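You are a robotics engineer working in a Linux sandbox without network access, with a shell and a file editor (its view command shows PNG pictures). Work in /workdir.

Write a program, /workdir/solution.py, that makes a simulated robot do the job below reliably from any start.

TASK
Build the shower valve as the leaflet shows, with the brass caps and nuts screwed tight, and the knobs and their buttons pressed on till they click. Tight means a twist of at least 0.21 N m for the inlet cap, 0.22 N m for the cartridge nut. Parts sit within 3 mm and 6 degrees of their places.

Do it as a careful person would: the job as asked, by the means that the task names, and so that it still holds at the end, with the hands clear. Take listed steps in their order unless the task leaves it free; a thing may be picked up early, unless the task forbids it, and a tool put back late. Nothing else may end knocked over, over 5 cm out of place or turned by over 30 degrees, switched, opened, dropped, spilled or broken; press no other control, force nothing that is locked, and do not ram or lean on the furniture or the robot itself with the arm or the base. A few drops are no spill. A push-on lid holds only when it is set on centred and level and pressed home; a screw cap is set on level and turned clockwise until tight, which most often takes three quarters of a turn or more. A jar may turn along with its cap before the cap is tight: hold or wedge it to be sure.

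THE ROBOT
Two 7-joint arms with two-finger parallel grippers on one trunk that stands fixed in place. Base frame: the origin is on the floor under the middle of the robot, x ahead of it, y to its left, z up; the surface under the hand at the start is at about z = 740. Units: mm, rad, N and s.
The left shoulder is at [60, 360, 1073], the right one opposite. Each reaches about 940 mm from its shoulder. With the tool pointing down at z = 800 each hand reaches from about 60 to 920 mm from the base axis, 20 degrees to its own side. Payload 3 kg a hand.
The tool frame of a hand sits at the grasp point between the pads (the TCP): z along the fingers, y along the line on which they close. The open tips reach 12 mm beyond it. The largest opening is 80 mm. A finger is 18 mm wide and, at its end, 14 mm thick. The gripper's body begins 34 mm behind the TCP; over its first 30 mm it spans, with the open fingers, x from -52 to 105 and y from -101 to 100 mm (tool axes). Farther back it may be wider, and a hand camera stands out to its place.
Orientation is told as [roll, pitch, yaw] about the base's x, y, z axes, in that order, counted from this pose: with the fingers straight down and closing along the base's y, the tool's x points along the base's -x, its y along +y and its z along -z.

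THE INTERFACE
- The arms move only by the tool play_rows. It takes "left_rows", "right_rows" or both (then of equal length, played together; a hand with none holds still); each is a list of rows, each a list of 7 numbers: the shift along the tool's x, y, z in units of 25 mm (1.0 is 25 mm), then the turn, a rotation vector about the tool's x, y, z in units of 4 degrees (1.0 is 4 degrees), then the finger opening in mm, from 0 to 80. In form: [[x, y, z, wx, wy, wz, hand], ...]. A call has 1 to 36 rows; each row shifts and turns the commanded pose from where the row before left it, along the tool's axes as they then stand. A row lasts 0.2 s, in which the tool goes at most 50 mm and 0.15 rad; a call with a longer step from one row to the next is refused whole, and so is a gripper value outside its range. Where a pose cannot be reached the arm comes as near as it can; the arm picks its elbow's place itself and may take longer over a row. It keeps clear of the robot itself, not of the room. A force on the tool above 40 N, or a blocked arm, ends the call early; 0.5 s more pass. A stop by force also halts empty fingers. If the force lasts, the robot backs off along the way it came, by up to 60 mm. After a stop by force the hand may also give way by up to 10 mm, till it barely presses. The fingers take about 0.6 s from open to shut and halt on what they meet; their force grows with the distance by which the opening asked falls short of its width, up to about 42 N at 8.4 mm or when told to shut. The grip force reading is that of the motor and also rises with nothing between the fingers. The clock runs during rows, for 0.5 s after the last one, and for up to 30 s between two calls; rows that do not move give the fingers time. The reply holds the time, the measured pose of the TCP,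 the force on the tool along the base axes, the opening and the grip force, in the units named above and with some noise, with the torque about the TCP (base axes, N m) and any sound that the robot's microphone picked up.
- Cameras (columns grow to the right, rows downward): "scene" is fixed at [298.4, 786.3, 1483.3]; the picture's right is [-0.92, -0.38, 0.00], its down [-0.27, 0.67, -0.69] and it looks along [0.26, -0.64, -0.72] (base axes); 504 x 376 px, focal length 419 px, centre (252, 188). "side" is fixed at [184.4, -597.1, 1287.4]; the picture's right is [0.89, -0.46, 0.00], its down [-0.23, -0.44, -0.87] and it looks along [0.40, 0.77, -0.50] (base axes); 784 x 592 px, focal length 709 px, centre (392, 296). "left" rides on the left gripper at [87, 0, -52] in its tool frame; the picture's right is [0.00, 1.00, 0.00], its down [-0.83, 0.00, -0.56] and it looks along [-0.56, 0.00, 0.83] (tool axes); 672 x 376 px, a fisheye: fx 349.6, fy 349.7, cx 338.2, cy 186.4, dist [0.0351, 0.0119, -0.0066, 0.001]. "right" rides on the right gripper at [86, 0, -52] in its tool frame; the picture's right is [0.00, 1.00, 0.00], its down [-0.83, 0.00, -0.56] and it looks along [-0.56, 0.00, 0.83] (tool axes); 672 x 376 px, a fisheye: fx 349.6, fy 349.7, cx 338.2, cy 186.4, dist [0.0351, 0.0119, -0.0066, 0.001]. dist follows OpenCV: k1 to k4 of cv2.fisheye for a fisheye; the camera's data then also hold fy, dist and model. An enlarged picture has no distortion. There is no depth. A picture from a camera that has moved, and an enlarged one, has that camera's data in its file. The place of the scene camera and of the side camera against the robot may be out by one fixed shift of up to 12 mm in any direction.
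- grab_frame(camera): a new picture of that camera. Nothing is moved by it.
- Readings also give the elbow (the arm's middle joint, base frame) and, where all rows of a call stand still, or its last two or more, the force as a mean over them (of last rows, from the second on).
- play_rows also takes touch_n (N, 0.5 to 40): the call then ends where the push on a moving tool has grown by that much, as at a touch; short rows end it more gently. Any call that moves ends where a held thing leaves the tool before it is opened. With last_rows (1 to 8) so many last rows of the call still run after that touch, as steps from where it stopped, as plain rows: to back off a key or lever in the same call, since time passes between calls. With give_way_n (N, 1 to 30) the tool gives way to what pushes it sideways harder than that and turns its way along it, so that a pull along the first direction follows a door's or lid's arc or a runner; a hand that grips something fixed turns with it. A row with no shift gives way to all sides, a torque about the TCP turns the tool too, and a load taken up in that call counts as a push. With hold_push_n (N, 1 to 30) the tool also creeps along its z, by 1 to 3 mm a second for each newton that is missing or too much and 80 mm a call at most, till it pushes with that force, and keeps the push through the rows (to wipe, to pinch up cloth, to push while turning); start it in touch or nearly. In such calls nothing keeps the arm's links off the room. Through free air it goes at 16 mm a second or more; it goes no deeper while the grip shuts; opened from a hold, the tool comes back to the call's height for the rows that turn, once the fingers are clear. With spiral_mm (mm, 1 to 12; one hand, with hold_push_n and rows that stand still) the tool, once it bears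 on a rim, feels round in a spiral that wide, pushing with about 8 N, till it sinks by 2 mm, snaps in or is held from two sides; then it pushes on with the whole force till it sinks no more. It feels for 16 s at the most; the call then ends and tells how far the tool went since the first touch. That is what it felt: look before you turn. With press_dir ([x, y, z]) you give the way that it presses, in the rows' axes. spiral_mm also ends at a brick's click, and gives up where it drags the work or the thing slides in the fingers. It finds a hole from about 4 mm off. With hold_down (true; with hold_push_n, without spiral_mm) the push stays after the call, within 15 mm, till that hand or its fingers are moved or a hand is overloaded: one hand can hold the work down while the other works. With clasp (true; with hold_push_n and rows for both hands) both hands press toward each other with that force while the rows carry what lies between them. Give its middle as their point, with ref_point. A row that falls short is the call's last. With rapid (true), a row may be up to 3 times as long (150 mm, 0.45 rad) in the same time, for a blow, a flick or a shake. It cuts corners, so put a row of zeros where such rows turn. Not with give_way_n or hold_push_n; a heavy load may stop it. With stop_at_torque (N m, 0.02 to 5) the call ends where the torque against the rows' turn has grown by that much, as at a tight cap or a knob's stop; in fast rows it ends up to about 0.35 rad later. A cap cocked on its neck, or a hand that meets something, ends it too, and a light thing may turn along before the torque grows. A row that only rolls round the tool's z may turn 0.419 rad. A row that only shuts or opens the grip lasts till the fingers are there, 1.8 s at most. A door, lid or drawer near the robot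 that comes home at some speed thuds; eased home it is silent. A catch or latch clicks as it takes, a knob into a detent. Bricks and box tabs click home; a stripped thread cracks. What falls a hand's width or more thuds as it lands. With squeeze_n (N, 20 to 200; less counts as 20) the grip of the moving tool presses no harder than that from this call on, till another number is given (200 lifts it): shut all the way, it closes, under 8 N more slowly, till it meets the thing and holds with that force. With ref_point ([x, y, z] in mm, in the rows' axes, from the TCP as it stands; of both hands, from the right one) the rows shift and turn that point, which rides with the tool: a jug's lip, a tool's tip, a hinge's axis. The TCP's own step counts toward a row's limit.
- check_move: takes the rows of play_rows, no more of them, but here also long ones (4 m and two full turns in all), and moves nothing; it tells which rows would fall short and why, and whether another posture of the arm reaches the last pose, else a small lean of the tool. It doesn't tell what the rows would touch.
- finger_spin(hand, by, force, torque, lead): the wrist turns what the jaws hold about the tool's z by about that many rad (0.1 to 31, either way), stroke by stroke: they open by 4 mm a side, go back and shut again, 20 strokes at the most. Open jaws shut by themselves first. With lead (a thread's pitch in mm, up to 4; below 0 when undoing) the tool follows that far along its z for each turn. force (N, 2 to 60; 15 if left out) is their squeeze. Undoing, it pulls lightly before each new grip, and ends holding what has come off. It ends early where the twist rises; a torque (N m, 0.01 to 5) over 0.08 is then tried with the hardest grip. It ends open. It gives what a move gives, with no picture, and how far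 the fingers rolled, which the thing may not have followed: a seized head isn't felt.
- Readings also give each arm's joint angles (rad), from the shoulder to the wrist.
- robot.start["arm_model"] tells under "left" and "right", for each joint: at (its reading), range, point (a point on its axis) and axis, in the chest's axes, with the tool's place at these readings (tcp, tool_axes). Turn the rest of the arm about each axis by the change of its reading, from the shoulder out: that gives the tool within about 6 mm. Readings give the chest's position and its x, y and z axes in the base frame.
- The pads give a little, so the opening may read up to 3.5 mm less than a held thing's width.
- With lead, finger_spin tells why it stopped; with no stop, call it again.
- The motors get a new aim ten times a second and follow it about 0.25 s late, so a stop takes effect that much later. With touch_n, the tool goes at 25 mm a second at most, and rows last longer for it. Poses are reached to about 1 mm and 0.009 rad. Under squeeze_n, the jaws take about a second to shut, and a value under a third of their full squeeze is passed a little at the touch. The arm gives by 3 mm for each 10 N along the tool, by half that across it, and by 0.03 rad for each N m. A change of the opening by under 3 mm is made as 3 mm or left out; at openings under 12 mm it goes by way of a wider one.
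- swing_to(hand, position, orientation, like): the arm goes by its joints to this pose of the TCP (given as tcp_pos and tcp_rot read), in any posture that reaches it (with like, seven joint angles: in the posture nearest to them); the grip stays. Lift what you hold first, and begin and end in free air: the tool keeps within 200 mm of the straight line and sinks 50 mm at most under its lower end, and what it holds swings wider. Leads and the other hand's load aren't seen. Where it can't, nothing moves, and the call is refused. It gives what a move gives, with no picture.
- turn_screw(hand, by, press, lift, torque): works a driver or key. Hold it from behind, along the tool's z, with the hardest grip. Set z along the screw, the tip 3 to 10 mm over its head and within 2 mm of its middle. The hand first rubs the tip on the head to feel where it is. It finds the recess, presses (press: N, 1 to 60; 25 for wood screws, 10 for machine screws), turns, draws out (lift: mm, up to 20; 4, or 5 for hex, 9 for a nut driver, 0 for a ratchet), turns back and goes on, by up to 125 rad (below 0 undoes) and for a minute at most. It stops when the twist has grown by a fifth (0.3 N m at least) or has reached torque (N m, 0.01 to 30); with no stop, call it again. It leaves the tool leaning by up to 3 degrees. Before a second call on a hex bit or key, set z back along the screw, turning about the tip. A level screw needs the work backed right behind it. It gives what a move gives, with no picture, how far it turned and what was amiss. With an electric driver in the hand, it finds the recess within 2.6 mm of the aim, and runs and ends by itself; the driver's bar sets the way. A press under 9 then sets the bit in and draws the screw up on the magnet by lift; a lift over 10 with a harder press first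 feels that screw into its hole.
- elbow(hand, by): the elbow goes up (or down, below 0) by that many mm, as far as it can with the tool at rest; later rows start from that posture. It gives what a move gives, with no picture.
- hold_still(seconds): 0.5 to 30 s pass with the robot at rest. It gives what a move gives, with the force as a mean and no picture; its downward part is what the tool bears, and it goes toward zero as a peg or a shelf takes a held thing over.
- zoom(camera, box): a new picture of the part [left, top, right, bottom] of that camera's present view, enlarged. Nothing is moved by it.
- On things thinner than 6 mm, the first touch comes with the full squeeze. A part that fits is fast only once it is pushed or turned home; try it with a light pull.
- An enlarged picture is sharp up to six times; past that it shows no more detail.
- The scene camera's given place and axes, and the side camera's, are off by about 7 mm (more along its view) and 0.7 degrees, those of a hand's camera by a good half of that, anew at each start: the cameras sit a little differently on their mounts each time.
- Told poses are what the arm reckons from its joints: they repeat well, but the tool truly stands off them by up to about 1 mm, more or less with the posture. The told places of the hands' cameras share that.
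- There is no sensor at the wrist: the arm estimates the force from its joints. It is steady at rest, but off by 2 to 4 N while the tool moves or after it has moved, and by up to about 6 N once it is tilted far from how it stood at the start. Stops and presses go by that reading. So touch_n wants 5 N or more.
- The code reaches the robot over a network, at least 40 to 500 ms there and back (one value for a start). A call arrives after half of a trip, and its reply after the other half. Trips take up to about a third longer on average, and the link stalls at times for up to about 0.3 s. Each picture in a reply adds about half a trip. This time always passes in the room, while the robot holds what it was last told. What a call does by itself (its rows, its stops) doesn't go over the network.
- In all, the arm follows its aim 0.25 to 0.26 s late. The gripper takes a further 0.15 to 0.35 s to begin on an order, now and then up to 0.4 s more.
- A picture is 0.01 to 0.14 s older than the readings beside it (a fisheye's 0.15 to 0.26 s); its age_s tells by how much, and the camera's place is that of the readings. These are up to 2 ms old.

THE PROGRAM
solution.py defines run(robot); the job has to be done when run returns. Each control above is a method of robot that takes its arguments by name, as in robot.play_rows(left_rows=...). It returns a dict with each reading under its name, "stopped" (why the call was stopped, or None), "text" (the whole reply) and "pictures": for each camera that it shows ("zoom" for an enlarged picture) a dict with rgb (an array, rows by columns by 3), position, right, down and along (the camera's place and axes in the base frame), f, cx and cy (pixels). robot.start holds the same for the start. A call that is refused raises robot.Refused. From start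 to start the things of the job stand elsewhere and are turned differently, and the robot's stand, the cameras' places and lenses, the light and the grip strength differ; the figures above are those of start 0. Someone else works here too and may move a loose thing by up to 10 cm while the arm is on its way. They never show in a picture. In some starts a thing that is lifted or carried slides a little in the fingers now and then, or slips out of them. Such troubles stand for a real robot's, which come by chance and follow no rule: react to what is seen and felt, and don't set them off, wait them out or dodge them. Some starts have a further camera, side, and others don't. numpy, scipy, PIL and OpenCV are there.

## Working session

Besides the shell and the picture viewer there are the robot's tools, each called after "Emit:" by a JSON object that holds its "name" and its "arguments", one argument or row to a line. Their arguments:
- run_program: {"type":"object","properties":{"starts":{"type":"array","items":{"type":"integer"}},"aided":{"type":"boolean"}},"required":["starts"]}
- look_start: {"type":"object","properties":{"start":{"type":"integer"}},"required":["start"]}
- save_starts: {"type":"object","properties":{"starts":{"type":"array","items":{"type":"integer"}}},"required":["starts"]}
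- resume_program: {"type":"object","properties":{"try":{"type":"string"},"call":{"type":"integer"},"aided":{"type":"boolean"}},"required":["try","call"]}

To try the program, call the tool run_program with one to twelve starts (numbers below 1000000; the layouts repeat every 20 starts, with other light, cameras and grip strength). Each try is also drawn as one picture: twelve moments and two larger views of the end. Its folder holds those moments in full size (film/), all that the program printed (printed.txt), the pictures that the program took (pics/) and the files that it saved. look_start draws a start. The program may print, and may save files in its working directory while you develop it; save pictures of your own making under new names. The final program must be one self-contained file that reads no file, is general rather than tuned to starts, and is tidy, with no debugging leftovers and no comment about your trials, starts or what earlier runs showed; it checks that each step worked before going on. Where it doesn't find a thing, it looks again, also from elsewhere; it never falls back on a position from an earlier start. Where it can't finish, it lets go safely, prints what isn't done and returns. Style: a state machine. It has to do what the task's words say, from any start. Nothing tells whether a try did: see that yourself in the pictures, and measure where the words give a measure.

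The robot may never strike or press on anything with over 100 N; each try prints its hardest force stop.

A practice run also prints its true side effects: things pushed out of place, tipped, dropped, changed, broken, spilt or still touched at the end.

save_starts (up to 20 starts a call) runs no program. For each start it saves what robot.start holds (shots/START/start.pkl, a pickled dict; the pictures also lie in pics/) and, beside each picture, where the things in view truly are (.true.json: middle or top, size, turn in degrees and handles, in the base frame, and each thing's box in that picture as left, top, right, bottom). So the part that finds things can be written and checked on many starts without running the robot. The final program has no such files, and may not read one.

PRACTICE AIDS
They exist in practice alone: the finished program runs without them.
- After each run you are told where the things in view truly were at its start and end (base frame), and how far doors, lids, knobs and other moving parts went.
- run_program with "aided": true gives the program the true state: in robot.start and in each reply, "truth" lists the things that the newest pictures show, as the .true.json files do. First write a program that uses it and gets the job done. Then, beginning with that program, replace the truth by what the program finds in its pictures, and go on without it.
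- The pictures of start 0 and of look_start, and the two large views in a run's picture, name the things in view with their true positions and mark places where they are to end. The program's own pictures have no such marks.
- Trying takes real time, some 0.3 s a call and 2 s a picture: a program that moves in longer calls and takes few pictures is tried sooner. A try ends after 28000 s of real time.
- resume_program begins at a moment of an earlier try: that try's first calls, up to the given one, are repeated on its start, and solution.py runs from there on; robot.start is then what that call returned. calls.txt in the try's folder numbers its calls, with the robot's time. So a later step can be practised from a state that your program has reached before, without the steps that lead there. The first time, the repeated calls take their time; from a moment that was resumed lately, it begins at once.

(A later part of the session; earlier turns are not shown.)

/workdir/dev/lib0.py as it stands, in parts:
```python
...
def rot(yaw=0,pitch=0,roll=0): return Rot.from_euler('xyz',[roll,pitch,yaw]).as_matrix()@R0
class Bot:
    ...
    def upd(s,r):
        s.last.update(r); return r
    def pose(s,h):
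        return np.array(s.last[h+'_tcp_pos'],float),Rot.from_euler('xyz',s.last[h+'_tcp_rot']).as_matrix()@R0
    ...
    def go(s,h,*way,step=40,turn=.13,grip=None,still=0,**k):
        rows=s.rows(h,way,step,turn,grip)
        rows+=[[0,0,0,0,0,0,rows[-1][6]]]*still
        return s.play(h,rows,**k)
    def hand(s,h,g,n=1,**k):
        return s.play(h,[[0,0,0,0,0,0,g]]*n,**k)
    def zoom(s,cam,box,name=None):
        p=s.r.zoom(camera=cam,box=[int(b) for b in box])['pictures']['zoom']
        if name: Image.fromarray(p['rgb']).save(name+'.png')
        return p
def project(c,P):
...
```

Emit:
{"name": "run_program", "arguments": {
  "starts": [1],
  "aided": true
}}

```text
start 1: the program ran to its end; ended at 23 s after 30 calls; force stops 0; side effects: none; picture: runs/004_start1/film.png
truly, at the start (base frame, mm): check valve middle [552.0, 359.0, 750.0], turned -109.0 degrees; gauze strainer middle [419.0, 411.0, 747.0], turned 30.0 degrees; check valve middle [417.0, -254.0, 750.0], turned 114.0 degrees; gauze strainer middle [582.0, -144.0, 747.0], turned -61.0 degrees; thermostat cartridge middle [634.0, -177.0, 772.0], turned 103.0 degrees; chrome sleeve middle [427.0, 205.0, 760.0], turned 53.0 degrees; flow cartridge middle [624.0, 37.0, 772.0], turned 92.0 degrees; chrome sleeve middle [469.0, -358.0, 760.0], turned -172.0 degrees; trim plate middle [615.0, 200.0, 754.0], turned -90.0 degrees; stop ring middle [346.0, -245.0, 745.0], turned -19.0 degrees; inlet cap middle [358.0, 130.0, 753.0], turned 93.0 degrees; inlet cap middle [355.0, -57.0, 753.0], turned -169.0 degrees; cartridge nut middle [340.0, 0.0, 748.0], turned 6.0 degrees; black knob middle [526.0, 163.0, 753.0], turned -6.0 degrees; red knob button middle [347.0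, -322.0, 748.0], turned -130.0 degrees; cartridge nut middle [578.0, -212.0, 748.0], turned -107.0 degrees
truly, at the end (base frame, mm): check valve middle [552.0, 359.0, 750.0], turned -109.0 degrees; gauze strainer middle [419.0, 411.0, 747.0], turned 30.0 degrees; check valve middle [417.0, -254.0, 750.0], turned 114.0 degrees; gauze strainer middle [582.0, -144.0, 747.0], turned -61.0 degrees; thermostat cartridge middle [634.0, -177.0, 772.0], turned 103.0 degrees; chrome sleeve middle [427.0, 205.0, 760.0], turned 53.0 degrees; flow cartridge middle [624.0, 37.0, 772.0], turned 92.0 degrees; chrome sleeve middle [469.0, -358.0, 760.0], turned -172.0 degrees; trim plate middle [615.0, 200.0, 754.0], turned -90.0 degrees; stop ring middle [346.0, -245.0, 745.0], turned -19.0 degrees; inlet cap middle [358.0, 130.0, 753.0], turned 93.0 degrees; inlet cap middle [355.0, -57.0, 753.0], turned -169.0 degrees; cartridge nut middle [340.0, 0.0, 748.0], turned 6.0 degrees; black knob middle [526.0, 163.0, 753.0], turned -6.0 degrees; red knob button middle [347.0, -322.0, 748.0], turned -130.0 degrees; cartridge nut middle [578.0, -212.0, 748.0], turned -107.0 degrees
.4, -69.8, 899.3] rot=[0.0, 0.0, 0.0] F=[2.6, -1.9, -1.1] T=[0.3, 0.11, 0.0] w=80.0 g=0.0 stop=None pics=[] real=0.4
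right t=8.9 pos=[489.4, -69.7, 899.3] rot=[0.0, 0.0, 0.0] F=[2.5, -1.8, -1.1] T=[0.32, 0.12, -0.01] w=80.0 g=0.1 stop=None pics=[] real=0.4
right t=9.7 pos=[489.4, -69.7, 899.2] rot=[0.0, 0.0, 0.0] F=[2.6, -1.8, -1.0] T=[0.29, 0.12, -0.02] w=80.0 g=0.1 stop=None pics=[] real=0.4
right t=10.4 pos=[489.4, -69.7, 899.2] rot=[0.0, 0.0, 0.0] F=[2.6, -1.8, -1.1] T=[0.29, 0.11, -0.01] w=80.0 g=0.1 stop=None pics=[] real=0.4
right t=11.2 pos=[489.4, -69.8, 899.2] rot=[0.0, 0.0, 0.0] F=[2.5, -1.8, -1.1] T=[0.3, 0.12, -0.01] w=80.0 g=0.0 stop=None pics=[] real=0.4
right t=12.0 pos=[489.4, -69.7, 899.2] rot=[0.0, 0.0, 0.0] F=[2.6, -1.8, -1.1] T=[0.29, 0.11, -0.01] w=80.0 g=0.1 stop=None pics=[] real=0.4
right t=12.8 pos=[489.4, -69.7, 899.2] rot=[0.0, 0.0, 0.0] F=[2.6, -1.8, -1.2] T=[0.3, 0.13, -0.01] w=80.0 g=0.0 stop=None pics=[] real=0.4
right t=13.8 pos=[470.3, -69.6, 850.0] rot=[0.0, 0.0, 0.0] F=[2.5, -0.1, -1.9] T=[0.09, 0.11, 0.03] w=80.0 g=0.0 stop=None pics=[] real=0.5
right t=15.4 pos=[470.2, -69.7, 849.8] rot=[0.0, 0.0, 0.0] F=[2.5, -0.2, -1.6] T=[0.09, 0.12, 0.0] w=0.0 g=20.7 stop=None pics=[] real=0.7
right t=16.8 pos=[470.2, -69.6, 849.8] rot=[0.0, 0.0, 0.0] F=[2.5, -0.2, -1.7] T=[0.09, 0.12, 0.01] w=30.0 g=0.1 stop=None pics=[] real=0.5
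right t=18.1 pos=[470.2, -69.7, 849.8] rot=[0.0, 0.0, 0.0] F=[2.5, -0.2, -1.5] T=[0.08, 0.13, 0.01] w=80.0 g=0.1 stop=None pics=[] real=0.6
right t=19.1 pos=[470.2, 0.4, 850.5] rot=[-0.003, 0.0, 0.0] F=[2.5, -1.5, -1.1] T=[0.12, 0.11, -0.12] w=80.0 g=0.1 stop=None pics=[] real=0.4
right t=21.0 pos=[470.2, 58.7, 849.8] rot=[0.0, 0.0, 0.0] F=[1.3, -0.7, -1.5] T=[-0.07, 0.08, -0.07] w=80.0 g=0.1 stop=None pics=[] real=0.8
clock: 23.4
left_tcp_pos: [480.1, 380.1, 1050.2]
left_tcp_rot: [0.0, 0.0, 0.0]
left_wrist_force: [-0.1, 2.0, 0.4]
left_ft_torque: [-0.15, 0.06, 0.01]
left_grip_width: 80.0
left_grasp_force: 0.0
left_joint angles: [0.024, -0.361, -0.068, 2.508, -0.03, 0.993, -0.024]
left_elbow: [25.0, 365.9, 1397.9]
right_tcp_pos: [470.1, -0.3, 900.2]
right_tcp_rot: [-0.004, 0.0, 0.503]
right_wrist_force: [2.6, -0.1, -1.7]
right_ft_torque: [-0.17, 0.14, 0.09]
right_grip_width: 80.0
right_grasp_force: 0.1
right_joint angles: [0.41, 0.258, 0.309, 2.232, -0.133, 0.668, 0.311]
right_elbow: [193.9, -275.0, 1359.1]
chest position: [-0.0, 0.0, 1072.9]
chest axes: [[1.0, 0.0, 0.0], [0.0, 1.0, 0.0], [0.0, 0.0, 1.0]]
```

```bash
cd /workdir; d=$(ls -d runs/* | tail -1); cat $d/printed.txt | grep -v "^left_\|^right_\|^chest" | cut -c1-700; cat $d/calls.txt | tr '\n' ';'; ls $d/pics | grep png
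```

```text
left t=1.6 pos=[479.7, 380.4, 1049.4] rot=[-0.001, 0.0, -0.001] F=[-0.1, 1.1, 0.2] T=[-0.12, -0.01, 0.17] w=80.0 g=0.1 stop=None pics=[] real=0.7
right t=3.0 pos=[489.4, -69.5, 900.4] rot=[0.0, 0.0, 0.0] F=[2.3, -2.0, -1.0] T=[0.29, 0.11, -0.1] w=80.0 g=0.2 stop=None pics=[] real=0.6
taken dict_keys(['stopped', 'text', 'taken', 'truth', 'pictures']) 0.7032864093780518
{'position': array([402.6, -68.7, 951.5]), 'right': array([-2.e-04,  1.e+00, -5.e-04]), 'down': array([8.265e-01, 4.000e-04, 5.631e-01]), 'along': array([ 5.631e-01, -3.000e-04, -8.265e-01]), 'f': 349.6, 'cx': 338.2, 'cy': 186.4, 'fy': 349.7, 'dist': array([ 0.0351,  0.0119, -0.0066,  0.001 ]), 'model': 'fisheye', 'age_s': 0.261}
(0, 0, 672, 376) {'position': array([402.6, -69. , 951.5]), 'right': array([-1.e-04,  1.e+00, -3.e-04]), 'down': array([8.266e-01, 2.000e-04, 5.629e-01]), 'along': array([ 5.629e-01, -1.000e-04, -8.266e-01]), 'f': 218.9, 'cx': 340.1, 'cy': 333.8, 'age_s': 0.258, 'rgb': (672, 672, 3)} 0.8875479698181152
(170, 0, 506, 188) {'position': array([402.6, -69.1, 951.6]), 'right': array([2.e-04, 1.e+00, 0.e+00]), 'down': array([ 8.266e-01, -2.000e-04,  5.629e-01]), 'along': array([ 5.629e-01, -1.000e-04, -8.266e-01]), 'f': 591.2, 'cx': 336.4, 'cy': 520.8, 'age_s': 0.238, 'rgb': (672, 672, 3)} 0.979689359664917
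(280, 60, 392, 123) {'position': array([402.6, -69.1, 951.6]), 'right': array([ 2.e-04,  1.e+00, -1.e-04]), 'down': array([ 8.266e-01, -2.000e-04,  5.628e-01]), 'along': array([ 5.628e-01, -2.000e-04, -8.266e-01]), 'f': 2000.2, 'cx': 349.2, 'cy': 898.4, 'age_s': 0.261, 'rgb': (672, 672, 3)} 0.9764409065246582
(0, 0, 112, 63) {'position': array([402.6, -69.1, 951.7]), 'right': array([ 2.e-04,  1.e+00, -1.e-04]), 'down': array([ 8.266e-01, -1.000e-04,  5.629e-01]), 'along': array([ 5.629e-01, -1.000e-04, -8.266e-01]), 'f': 868.4, 'cx': 1343.1, 'cy': 889.1, 'age_s': 0.252, 'rgb': (672, 672, 3)} 0.9474067687988281
(280, 313, 392, 376) {'position': array([402.6, -69.1, 951.6]), 'right': array([ 2.e-04,  1.e+00, -1.e-04]), 'down': array([ 8.266e-01, -1.000e-04,  5.628e-01]), 'along': array([ 5.628e-01, -2.000e-04, -8.266e-01]), 'f': 1896.7, 'cx': 349.0, 'cy': -590.4, 'age_s': 0.242, 'rgb': (672, 672, 3)} 0.9596145153045654
(300, 100, 400, 200) {'position': array([402.6, -69.1, 951.6]), 'right': array([ 2.e-04,  1.e+00, -1.e-04]), 'down': array([ 8.266e-01, -1.000e-04,  5.628e-01]), 'along': array([ 5.628e-01, -2.000e-04, -8.266e-01]), 'f': 2289.3, 'cx': 255.6, 'cy': 581.8, 'age_s': 0.245, 'rgb': (672, 672, 3)} 0.9375097751617432
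clock: 6.5
{'stopped': None, 'text': 'right hand would fall short: row 2 (row 2: the arm is stretched; short by 177.0 mm and 0.0 rad; no clear posture reaches the last pose from here)', 'right hand would fall short': 'row 2 (row 2: the arm is stretched; short by 177.0 mm and 0.0 rad; no clear posture reaches the last pose from here)', 'truth': [{'name': 'check valve', 'centre': [552.0, 359.0, 750.0], 'size': [16.0, 16.0, 21.0], 'yaw': -109.0, 'tilt': 0, 'foot_top_z': [740.0, 761.0]}, {'name': 'gauze strainer', 'centre': [419.0, 411.0, 747.0], 'size': [22.0, 22.0, 15.0], 'yaw': 30.0, 'tilt': 0, 'foot_top_z': [740.0, 755.0]}, {'name': 'check valve', 'centre': [417.0, -254.0, 750.0], 'size': [16.0, 16.0, 
right t=7.3 pos=[489.4, -69.7, 899.1] rot=[0.0, 0.0, 0.0] F=[2.5, -1.9, -1.1] T=[0.29, 0.11, -0.02] w=80.0 g=0.0 stop=None pics=[] real=0.4
right t=8.1 pos=[489.4, -69.8, 899.3] rot=[0.0, 0.0, 0.0] F=[2.6, -1.9, -1.1] T=[0.3, 0.11, 0.0] w=80.0 g=0.0 stop=None pics=[] real=0.4
right t=8.9 pos=[489.4, -69.7, 899.3] rot=[0.0, 0.0, 0.0] F=[2.5, -1.8, -1.1] T=[0.32, 0.12, -0.01] w=80.0 g=0.1 stop=None pics=[] real=0.4
right t=9.7 pos=[489.4, -69.7, 899.2] rot=[0.0, 0.0, 0.0] F=[2.6, -1.8, -1.0] T=[0.29, 0.12, -0.02] w=80.0 g=0.1 stop=None pics=[] real=0.4
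right t=10.4 pos=[489.4, -69.7, 899.2] rot=[0.0, 0.0, 0.0] F=[2.6, -1.8, -1.1] T=[0.29, 0.11, -0.01] w=80.0 g=0.1 stop=None pics=[] real=0.4
right t=11.2 pos=[489.4, -69.8, 899.2] rot=[0.0, 0.0, 0.0] F=[2.5, -1.8, -1.1] T=[0.3, 0.12, -0.01] w=80.0 g=0.0 stop=None pics=[] real=0.4
right t=12.0 pos=[489.4, -69.7, 899.2] rot=[0.0, 0.0, 0.0] F=[2.6, -1.8, -1.1] T=[0.29, 0.11, -0.01] w=80.0 g=0.1 stop=None pics=[] real=0.4
right t=12.8 pos=[489.4, -69.7, 899.2] rot=[0.0, 0.0, 0.0] F=[2.6, -1.8, -1.2] T=[0.3, 0.13, -0.01] w=80.0 g=0.0 stop=None pics=[] real=0.4
right t=13.8 pos=[470.3, -69.6, 850.0] rot=[0.0, 0.0, 0.0] F=[2.5, -0.1, -1.9] T=[0.09, 0.11, 0.03] w=80.0 g=0.0 stop=None pics=[] real=0.5
right t=15.4 pos=[470.2, -69.7, 849.8] rot=[0.0, 0.0, 0.0] F=[2.5, -0.2, -1.6] T=[0.09, 0.12, 0.0] w=0.0 g=20.7 stop=None pics=[] real=0.7
right t=16.8 pos=[470.2, -69.6, 849.8] rot=[0.0, 0.0, 0.0] F=[2.5, -0.2, -1.7] T=[0.09, 0.12, 0.01] w=30.0 g=0.1 stop=None pics=[] real=0.5
right t=18.1 pos=[470.2, -69.7, 849.8] rot=[0.0, 0.0, 0.0] F=[2.5, -0.2, -1.5] T=[0.08, 0.13, 0.01] w=80.0 g=0.1 stop=None pics=[] real=0.6
right t=19.1 pos=[470.2, 0.4, 850.5] rot=[-0.003, 0.0, 0.0] F=[2.5, -1.5, -1.1] T=[0.12, 0.11, -0.12] w=80.0 g=0.1 stop=None pics=[] real=0.4
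right t=21.0 pos=[470.2, 58.7, 849.8] rot=[0.0, 0.0, 0.0] F=[1.3, -0.7, -1.5] T=[-0.07, 0.08, -0.07] w=80.0 g=0.1 stop=None pics=[] real=0.8
clock: 23.4
1 1.6 s play_rows;2 3.0 s play_rows;3 3.0 s grab_frame;4 3.2 s zoom;5 3.6 s zoom;6 4.0 s zoom;7 4.3 s zoom;8 4.7 s zoom;9 5.1 s zoom;10 6.5 s hold_still;11 6.5 s check_move;12 7.3 s play_rows;13 8.1 s play_rows;14 8.9 s play_rows;15 9.7 s play_rows;16 10.4 s play_rows;17 11.2 s play_rows;18 12.0 s play_rows;19 12.8 s play_rows;20 13.8 s play_rows;21 13.8 s grab_frame;22 15.4 s play_rows;23 15.5 s grab_frame;24 16.8 s play_rows;25 18.1 s play_rows;26 19.1 s play_rows;27 19.2 s grab_frame;28 21.0 s play_rows;29 21.0 s grab_frame;30 23.4 s swing_to;000_left.png
000_right.png
000_scene.png
000_side.png
003_right.png
004_zoom.png
005_zoom.png
006_zoom.png
007_zoom.png
008_zoom.png
009_zoom.png
023_right.png
025_right.png
030_right.png
033_right.png
```

```bash
cd /workdir; cat > dev/mont.py <<'E'
import sys
from PIL import Image, ImageDraw
def mont(files,out,cols=3,scale=1.0):
    ims=[Image.open(f).convert('RGB') for f in files]
    ims=[i.resize((int(i.width*scale),int(i.height*scale)),Image.LANCZOS) for i in ims]
    w=max(i.width for i in ims); h=max(i.height for i in ims)
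    W=Image.new('RGB',(w*cols,h*((len(ims)+cols-1)//cols)))
    for k,(i,f) in enumerate(zip(ims,files)):
        ImageDraw.Draw(i).text((3,3),f.split('/')[-1],fill=(255,255,0))
        W.paste(i,((k%cols)*w,(k//cols)*h))
    W.save(out)
if __name__=='__main__':
    mont(sys.argv[4:],sys.argv[1],int(sys.argv[2]),float(sys.argv[3]))
E
d=runs/004_start1; python3 dev/mont.py pics/a.png 3 0.8 $d/z*.png; python3 dev/mont.py pics/b.png 2 1 $d/pics/0{03,23,25,30}_right.png
```

```text
(no output)
```

View /workdir/pics/a.png

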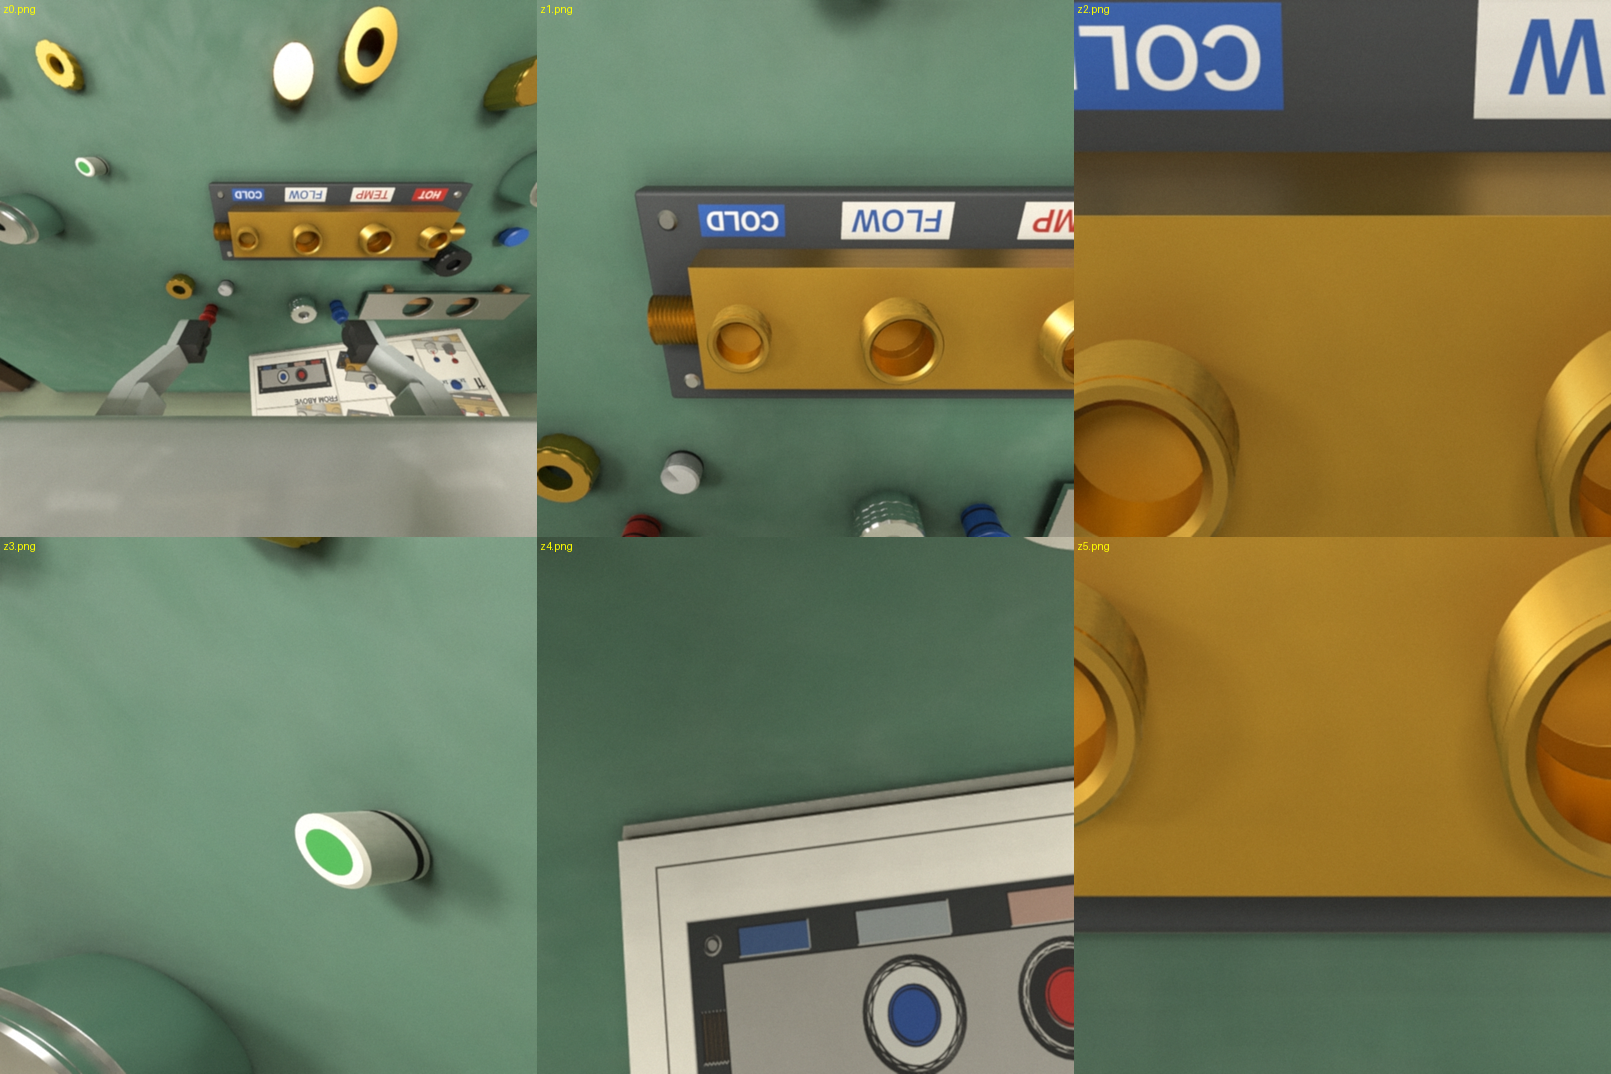

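View /workdir/pics/b.png

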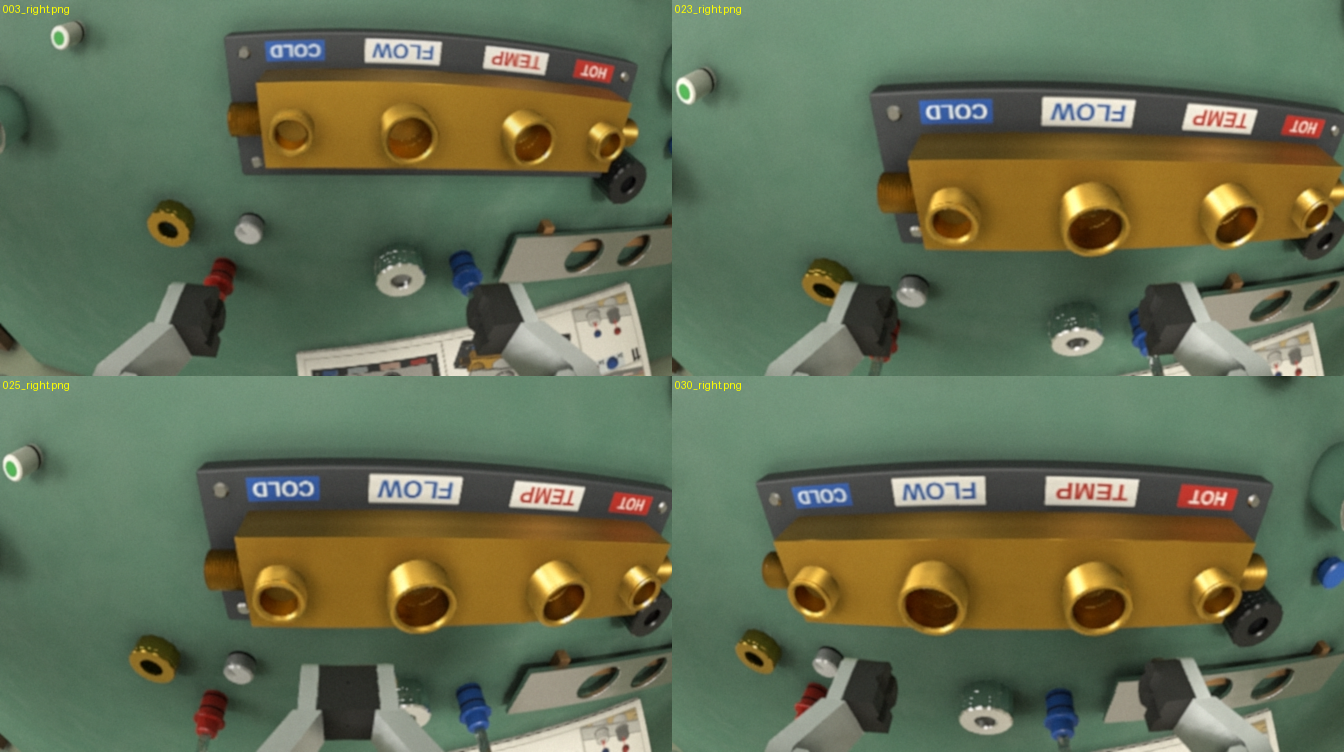

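```bash
cd /workdir; cat >> dev/lib0.py <<'E'
import pickle
CAMT=np.array([86.5,0,-52.]); CAMR=np.array([[0,1,0],[-0.8265,0,-0.563],[-0.563,0,0.8265]]).T
def fisheye_of(b,h):
    c=dict(b.r.start['pictures'][h]) if h in b.r.start['pictures'] else dict(f=349.6,fy=349.7,cx=338.2,cy=186.4,dist=[0.0351,0.0119,-0.0066,0.001],model='fisheye')
    p,R=b.pose(h); C=R@CAMR
    c.update(position=p+R@CAMT,right=C[:,0],down=C[:,1],along=C[:,2]); return c
def shoot(b,h,P,rad,name,settle=True):
    if settle: b.upd(b.r.hold_still(seconds=0.8))
    c=fisheye_of(b,h); u,v=project(c,P); r=max(20,rad*c['f']/np.linalg.norm(np.array(P)-c['position']))
    box=[max(0,u-r),max(0,v-r),min(672,u+r),min(376,v+r)]
    p=b.zoom(h,box,name); p['tool']=b.pose(h); p['q']=b.last[h+'_joint angles']; p['w']=b.last[h+'_grip_width']; p['P']=np.array(P,float)
    pickle.dump(p,open(name+'.pkl','wb')); return p
def aim(P,dist,yaw,pitch=0,off=0.):
    """tool pose whose camera looks at P from dist"""
    R=rot(yaw)@Rot.from_rotvec([0,pitch,0]).as_matrix()
    d=CAMR@np.array([0,np.sin(off),np.cos(off)])
    return np.array(P,float)-R@(CAMT+d*dist),R
E
cat > dev/e2.py <<'E'
def run(robot):
    b=Bot(robot); h='right'
    b.go('left',((400,480,1050),rot()))
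    V=np.array([465,0,775.])
    k=0
    for yaw,pitch,dist in [(0,0,260),(0,0.5,300),(0,-0.3,280),(0.8,0,280),(1.5,0,280),(2.3,0,300),(3.0,0,300),(1.5,.4,300),(0,0,300),(-0.8,0,280),(-1.4,0,280)]:
        p,R=aim(V,dist,yaw,pitch,-0.1)
        b.go(h,(p,R)); shoot(b,h,V,150,f'cal{k:02d}'); k+=1
    b.go(h,((480,-250,950),rot()))
    for w in (80,50,20,0):
        b.hand(h,w); p,R=b.pose(h)
        for s in ((1,-1) if w>30 else (0,)):
            shoot(b,h,p+R@np.array([5,s*(w/2+5),0]),22,f'fin{w}_{s}')
    b.hand(h,80)
    parts=dict(cv=(417,-254,750),ring=(346,-245,745),rb=(347,-322,748),sl=(469,-358,760),nut=(578,-212,748),gz=(582,-144,747),tc=(634,-177,772),cap=(355,-57,753),
      cold=(465,-100,790),flow=(465,-38,790),fc=(624,37,772),ck=(622,-20,753),bk=(526,163,753))
    for n,P in parts.items():
        P=np.array(P,float)
        for j,(pitch,dist,off) in enumerate([(0.45,190,-0.15),(-0.55,190,-0.3)]):
            p,R=aim(P,dist,0,pitch,off)
            p[2]=max(p[2],870)
            b.go(h,(p,R)); shoot(b,h,P,40 if n in('sl','tc','fc','ck') else 30,f'p_{n}{j}')
E
cat dev/lib0.py dev/e2.py > solution.py; python3 - <<'E'
import sys; sys.path.insert(0,'/workdir/dev')
from lib0 import *
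for a in [(0.45,190,-0.15),(-0.55,190,-0.3)]:
    p,R=aim([0,0,0],a[1],0,a[0],a[2]); print(p,p+R@CAMT,R@CAMR[:,2])
E
```

```text
[ 55.65294666   0.         105.55861564] [  0.38248008   0.         190.00638367] [ 0.1474527   0.         -0.98910513]
[-41.57253543   0.         126.56953078] [-142.49564249    0.          125.68836062] [ 0.9119723   0.         -0.41033861]
```

Emit:
{"name": "run_program", "arguments": {
  "starts": [1],
  "aided": true
}}

```text
start 1: the program ran to its end; ended at 170 s after 130 calls; force stops 0; side effects: none; picture: runs/005_start1/film.png
truly, at the start (base frame, mm): check valve middle [552.0, 359.0, 750.0], turned -109.0 degrees; gauze strainer middle [419.0, 411.0, 747.0], turned 30.0 degrees; check valve middle [417.0, -254.0, 750.0], turned 114.0 degrees; gauze strainer middle [582.0, -144.0, 747.0], turned -61.0 degrees; thermostat cartridge middle [634.0, -177.0, 772.0], turned 103.0 degrees; chrome sleeve middle [427.0, 205.0, 760.0], turned 53.0 degrees; flow cartridge middle [624.0, 37.0, 772.0], turned 92.0 degrees; chrome sleeve middle [469.0, -358.0, 760.0], turned -172.0 degrees; trim plate middle [615.0, 200.0, 754.0], turned -90.0 degrees; stop ring middle [346.0, -245.0, 745.0], turned -19.0 degrees; inlet cap middle [358.0, 130.0, 753.0], turned 93.0 degrees; inlet cap middle [355.0, -57.0, 753.0], turned -169.0 degrees; cartridge nut middle [340.0, 0.0, 748.0], turned 6.0 degrees; black knob middle [526.0, 163.0, 753.0], turned -6.0 degrees; red knob button middle [347.0, -322.0, 748.0], turned -130.0 degrees; cartridge nut middle [578.0, -212.0, 748.0], turned -107.0 degrees
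truly, at the end (base frame, mm): check valve middle [552.0, 359.0, 750.0], turned -109.0 degrees; gauze strainer middle [419.0, 411.0, 747.0], turned 30.0 degrees; check valve middle [417.0, -254.0, 750.0], turned 114.0 degrees; gauze strainer middle [582.0, -144.0, 747.0], turned -61.0 degrees; thermostat cartridge middle [634.0, -177.0, 772.0], turned 103.0 degrees; chrome sleeve middle [427.0, 205.0, 760.0], turned 53.0 degrees; flow cartridge middle [624.0, 37.0, 772.0], turned 92.0 degrees; chrome sleeve middle [469.0, -358.0, 760.0], turned -172.0 degrees; trim plate middle [615.0, 200.0, 754.0], turned -90.0 degrees; stop ring middle [346.0, -245.0, 745.0], turned -19.0 degrees; inlet cap middle [358.0, 130.0, 753.0], turned 93.0 degrees; inlet cap middle [355.0, -57.0, 753.0], turned -169.0 degrees; cartridge nut middle [340.0, 0.0, 748.0], turned 6.0 degrees; black knob middle [526.0, 163.0, 753.0], turned -6.0 degrees; red knob button middle [347.0, -322.0, 748.0], turned -130.0 degrees; cartridge nut middle [578.0, -212.0, 748.0], turned -107.0 degrees
212.9, 874.4] rot=[0.005, -0.55, 0.0] F=[1.0, -1.9, -0.3] T=[0.21, 0.07, 0.09] w=79.7 g=0.2 stop=None pics=[] real=1.1
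right t=104.0 pos=[637.3, -144.5, 869.8] rot=[-0.007, 0.454, -0.005] F=[-0.1, -2.0, 1.0] T=[0.13, -0.1, -0.27] w=79.7 g=0.1 stop=None pics=[] real=1.0
right t=108.0 pos=[540.0, -145.0, 873.5] rot=[0.002, -0.555, 0.0] F=[1.0, -0.8, -0.8] T=[0.01, -0.2, 0.03] w=79.7 g=0.2 stop=None pics=[] real=1.0
right t=112.7 pos=[689.0, -175.9, 877.8] rot=[-0.002, 0.447, 0.002] F=[-0.8, 0.4, -1.4] T=[0.02, -0.07, -0.14] w=79.7 g=0.1 stop=None pics=[] real=1.2
right t=117.4 pos=[593.1, -177.8, 899.3] rot=[-0.002, -0.552, -0.002] F=[1.1, -3.0, 0.2] T=[0.21, -0.09, 0.13] w=79.7 g=0.1 stop=None pics=[] real=1.3
right t=121.5 pos=[410.5, -56.6, 870.7] rot=[0.0, 0.454, 0.004] F=[1.2, -1.8, -1.3] T=[0.21, 0.09, -0.09] w=79.7 g=0.0 stop=None pics=[] real=1.3
right t=125.5 pos=[313.7, -56.5, 879.5] rot=[-0.002, -0.553, -0.006] F=[1.9, -1.4, 0.1] T=[0.11, 0.02, 0.01] w=79.7 g=0.1 stop=None pics=[] real=1.0
right t=129.4 pos=[521.1, -99.1, 895.6] rot=[-0.005, 0.45, 0.003] F=[2.0, -0.7, -0.4] T=[0.12, -0.03, -0.2] w=79.7 g=0.0 stop=None pics=[] real=1.0
right t=133.4 pos=[423.5, -101.0, 917.2] rot=[0.005, -0.552, -0.007] F=[1.2, -1.1, -1.5] T=[0.14, 0.02, 0.02] w=79.7 g=0.0 stop=None pics=[] real=1.0
right t=137.3 pos=[520.3, -38.3, 896.1] rot=[-0.005, 0.454, 0.005] F=[0.5, -0.5, -0.8] T=[0.16, -0.04, -0.15] w=79.7 g=0.1 stop=None pics=[] real=0.9
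right t=141.5 pos=[423.1, -37.2, 916.0] rot=[0.004, -0.551, -0.007] F=[1.2, -1.2, -0.8] T=[0.06, 0.09, -0.16] w=79.7 g=0.0 stop=None pics=[] real=1.0
right t=145.8 pos=[671.0, 34.8, 879.1] rot=[-0.002, 0.417, 0.002] F=[0.5, -0.9, 0.2] T=[0.04, -0.04, -0.09] w=79.7 g=0.1 stop=None pics=[] real=1.2
right t=150.2 pos=[582.3, 37.1, 899.1] rot=[-0.002, -0.55, 0.002] F=[1.6, -1.8, 0.8] T=[0.13, 0.23, 0.19] w=79.7 g=0.1 stop=None pics=[] real=1.1
right t=154.9 pos=[677.1, -18.6, 869.9] rot=[0.0, 0.447, 0.003] F=[0.7, -0.3, -1.1] T=[0.04, -0.01, -0.02] w=79.7 g=0.0 stop=None pics=[] real=1.2
right t=159.0 pos=[580.3, -19.8, 879.4] rot=[-0.002, -0.548, -0.005] F=[0.2, -0.4, -1.3] T=[0.02, -0.18, -0.02] w=79.7 g=0.0 stop=None pics=[] real=1.1
right t=163.9 pos=[580.1, 160.4, 870.4] rot=[0.0, 0.449, -0.002] F=[2.0, 0.1, -0.3] T=[0.05, 0.0, -0.15] w=79.7 g=0.1 stop=None pics=[] real=1.4
right t=168.8 pos=[485.6, 164.0, 879.9] rot=[0.002, -0.548, -0.002] F=[-0.2, -1.4, -0.2] T=[0.09, -0.05, 0.2] w=79.7 g=0.0 stop=None pics=[] real=1.3
```

```bash
cd /workdir; d=$(ls -d runs/* | tail -1); cat $d/printed.txt | cut -c1-100 | head -20; python3 dev/mont.py pics/a.png 4 0.6 $d/cal*.png;  python3 dev/mont.py pics/b.png 3 0.7 $d/fin*.png
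```

```text
left t=2.2 pos=[399.1, 480.5, 1050.2] rot=[-0.004, -0.001, -0.002] F=[-1.2, 1.5, 0.8] T=[-0.14, -0.1
right t=3.6 pos=[427.5, 0.5, 951.5] rot=[-0.002, -0.002, -0.002] F=[3.2, 0.1, -0.7] T=[0.07, 0.31, -
right t=6.7 pos=[516.6, 0.5, 988.4] rot=[0.002, 0.499, 0.005] F=[0.6, 1.0, -0.6] T=[-0.05, -0.07, -0
right t=10.5 pos=[361.8, 0.5, 946.6] rot=[0.003, -0.302, -0.009] F=[2.0, -0.3, -0.9] T=[0.01, 0.15, 
right t=14.2 pos=[432.4, -34.2, 969.3] rot=[0.005, 0.003, 0.805] F=[0.9, -0.9, -1.7] T=[0.06, 0.12, 
right t=17.8 pos=[461.5, -46.7, 969.0] rot=[-0.003, 0.0, 1.504] F=[1.0, -1.1, -1.4] T=[0.09, 0.0, -0
right t=21.7 pos=[503.3, -42.3, 986.5] rot=[0.0, -0.001, 2.304] F=[0.3, -0.1, -0.5] T=[-0.06, 0.06, 
right t=25.2 pos=[521.2, -7.3, 987.4] rot=[0.004, -0.002, 3.001] F=[0.9, -1.3, -1.0] T=[-0.01, -0.03
right t=30.0 pos=[466.8, 29.4, 991.7] rot=[0.0, 0.398, 1.501] F=[0.3, 1.0, -1.2] T=[-0.29, -0.03, -0
right t=34.8 pos=[409.2, -0.5, 986.2] rot=[-0.002, -0.004, 0.0] F=[1.4, -0.2, 0.8] T=[-0.1, 0.05, -0
right t=38.5 pos=[432.1, 34.0, 968.7] rot=[-0.002, 0.002, -0.808] F=[1.3, -1.1, -0.8] T=[0.12, 0.17,
right t=42.2 pos=[457.2, 47.0, 969.8] rot=[0.004, 0.002, -1.398] F=[2.7, -2.9, -0.7] T=[0.29, 0.38, 
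right t=46.7 pos=[479.0, -250.5, 949.8] rot=[0.002, 0.003, 0.004] F=[1.7, -0.9, 0.3] T=[0.14, -0.02,
right t=47.5 pos=[479.0, -250.4, 949.9] rot=[-0.002, 0.004, -0.002] F=[1.6, -1.1, -0.2] T=[0.14, -0.
right t=52.4 pos=[479.0, -250.4, 949.9] rot=[-0.002, 0.004, -0.002] F=[1.6, -1.2, -0.2] T=[0.14, -0.
right t=57.3 pos=[479.0, -250.4, 949.9] rot=[-0.002, 0.004, -0.002] F=[1.6, -1.1, -0.1] T=[0.12, 0.0
right t=60.3 pos=[479.0, -250.4, 949.9] rot=[-0.002, 0.004, -0.002] F=[1.6, -1.1, -0.1] T=[0.14, -0.
right t=63.6 pos=[479.0, -250.4, 949.9] rot=[-0.002, 0.004, -0.002] F=[1.6, -1.2, -0.1] T=[0.12, -0.
right t=65.0 pos=[473.9, -254.4, 869.9] rot=[0.0, 0.448, -0.002] F=[0.9, -2.7, -1.3] T=[0.34, 0.07, 
right t=69.8 pos=[375.2, -254.6, 877.1] rot=[0.0, -0.548, -0.001] F=[-0.8, -1.7, 0.2] T=[0.28, -0.13
```

View /workdir/pics/a.png

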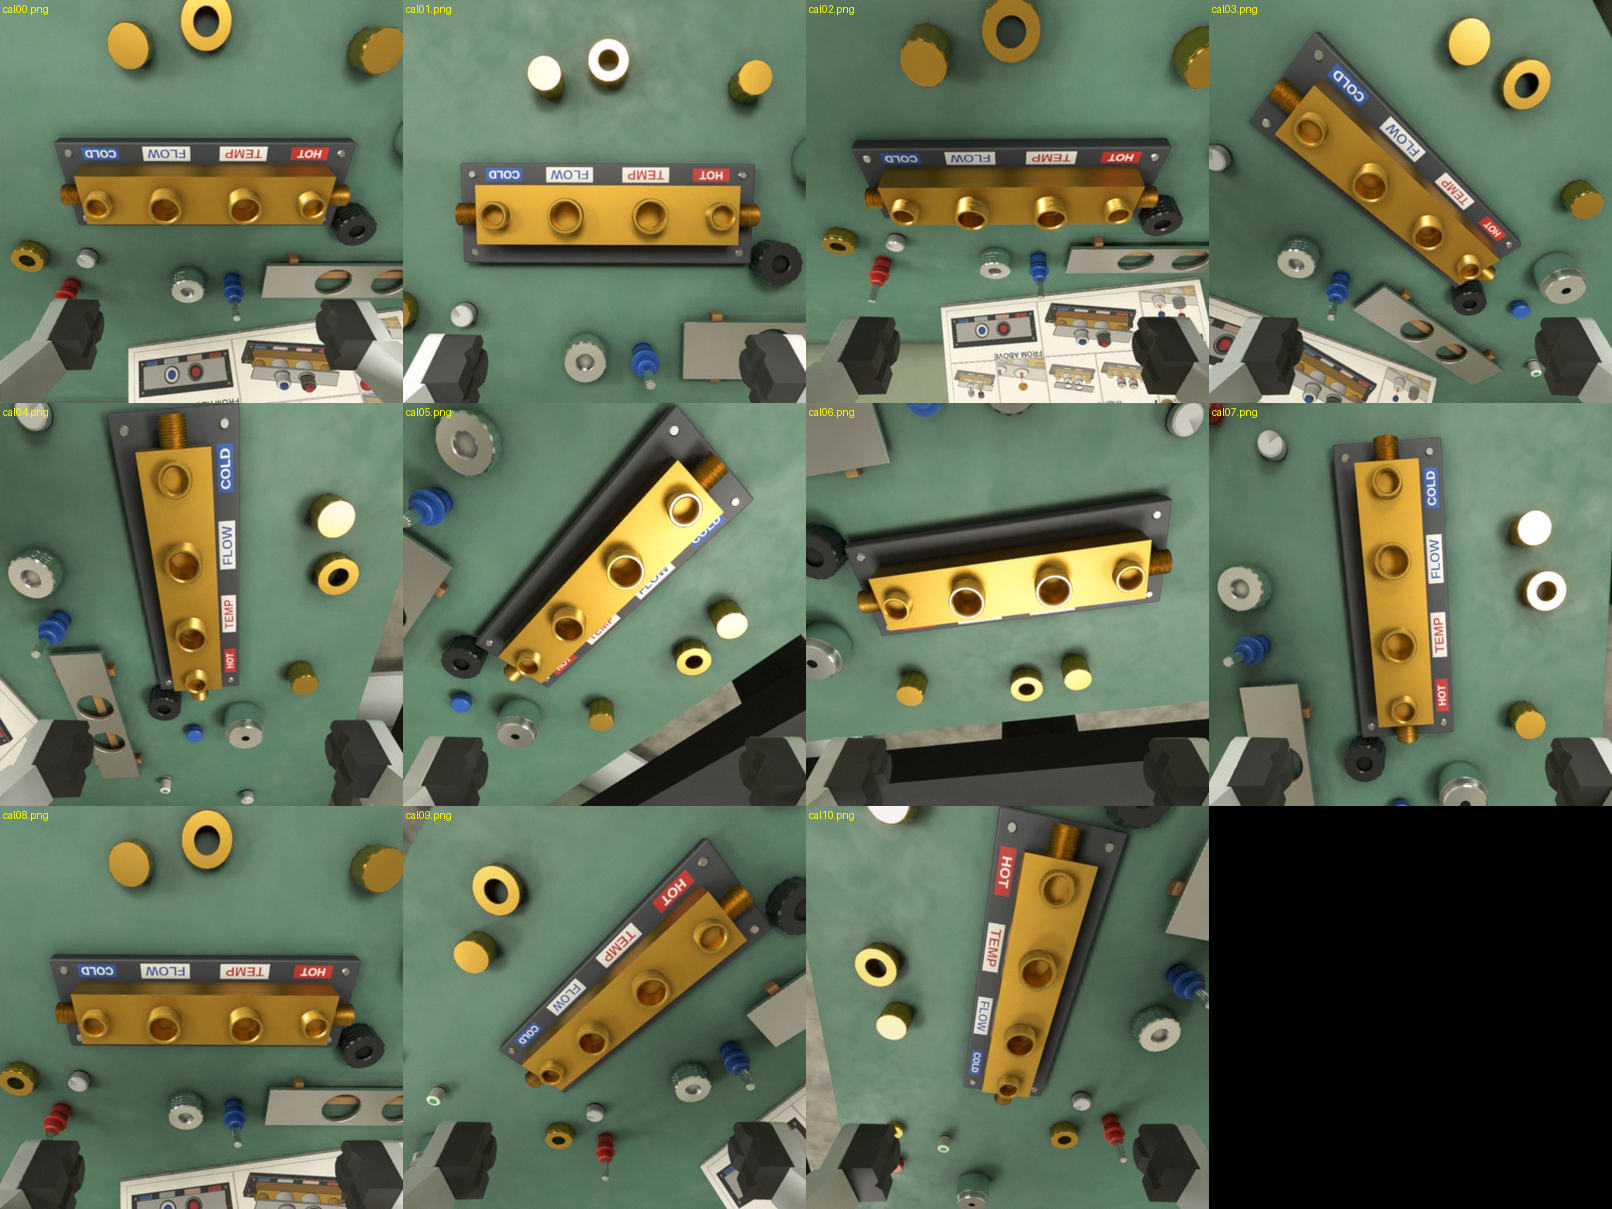

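View /workdir/pics/b.png

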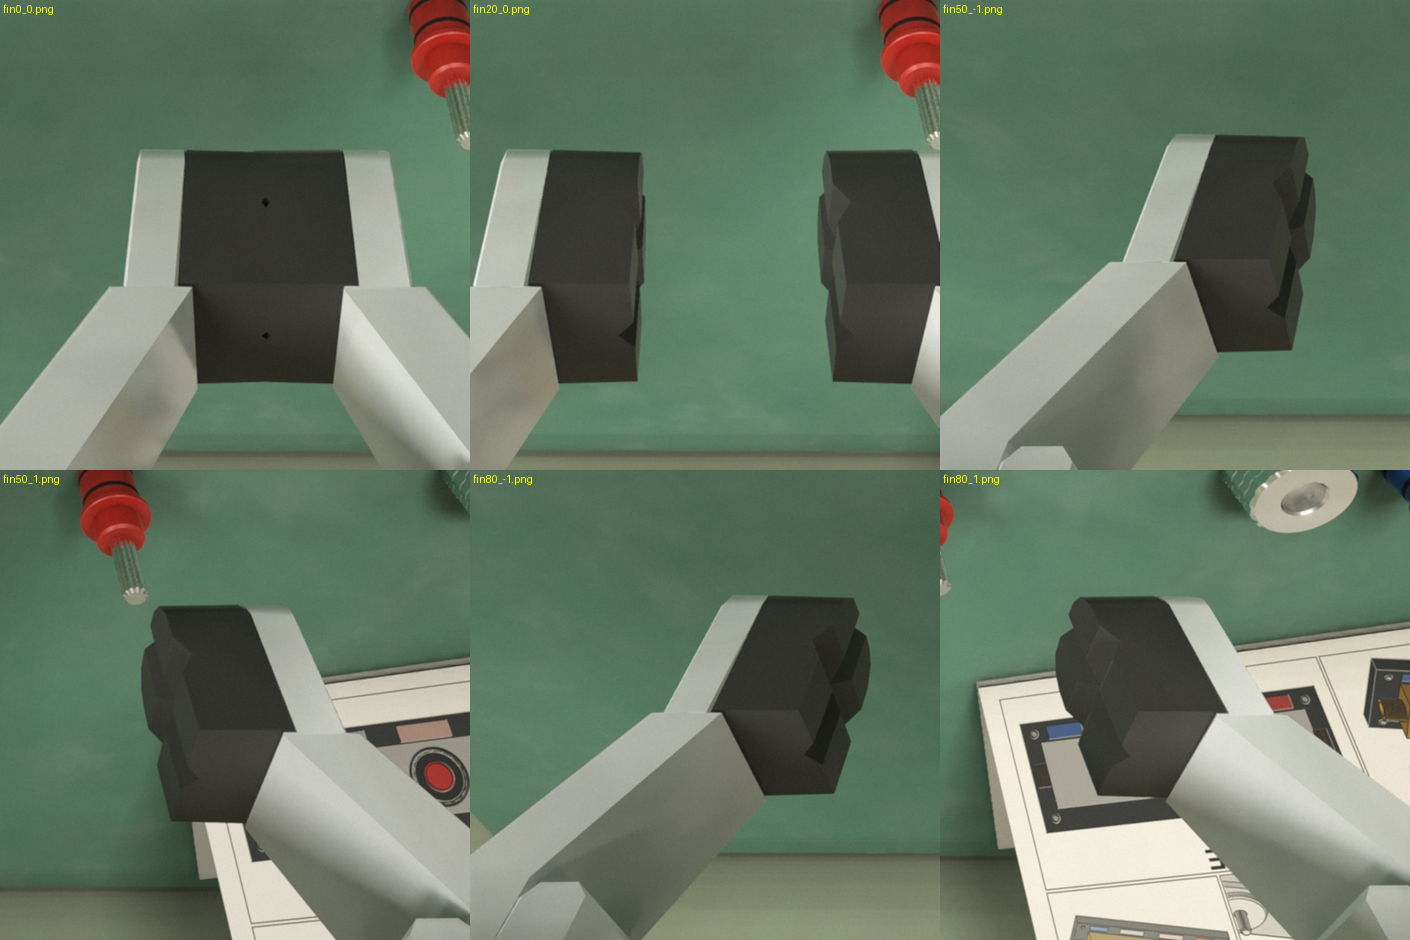

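```bash
cd /workdir; d=runs/005_start1; python3 dev/mont.py pics/a.png 4 0.6 $d/p_{cv,ring,rb,sl,nut,gz}?.png;  python3 dev/mont.py pics/b.png 4 0.6 $d/p_{tc,cap,cold,flow,fc,ck,bk}?.png
```

```text
(no output)
```

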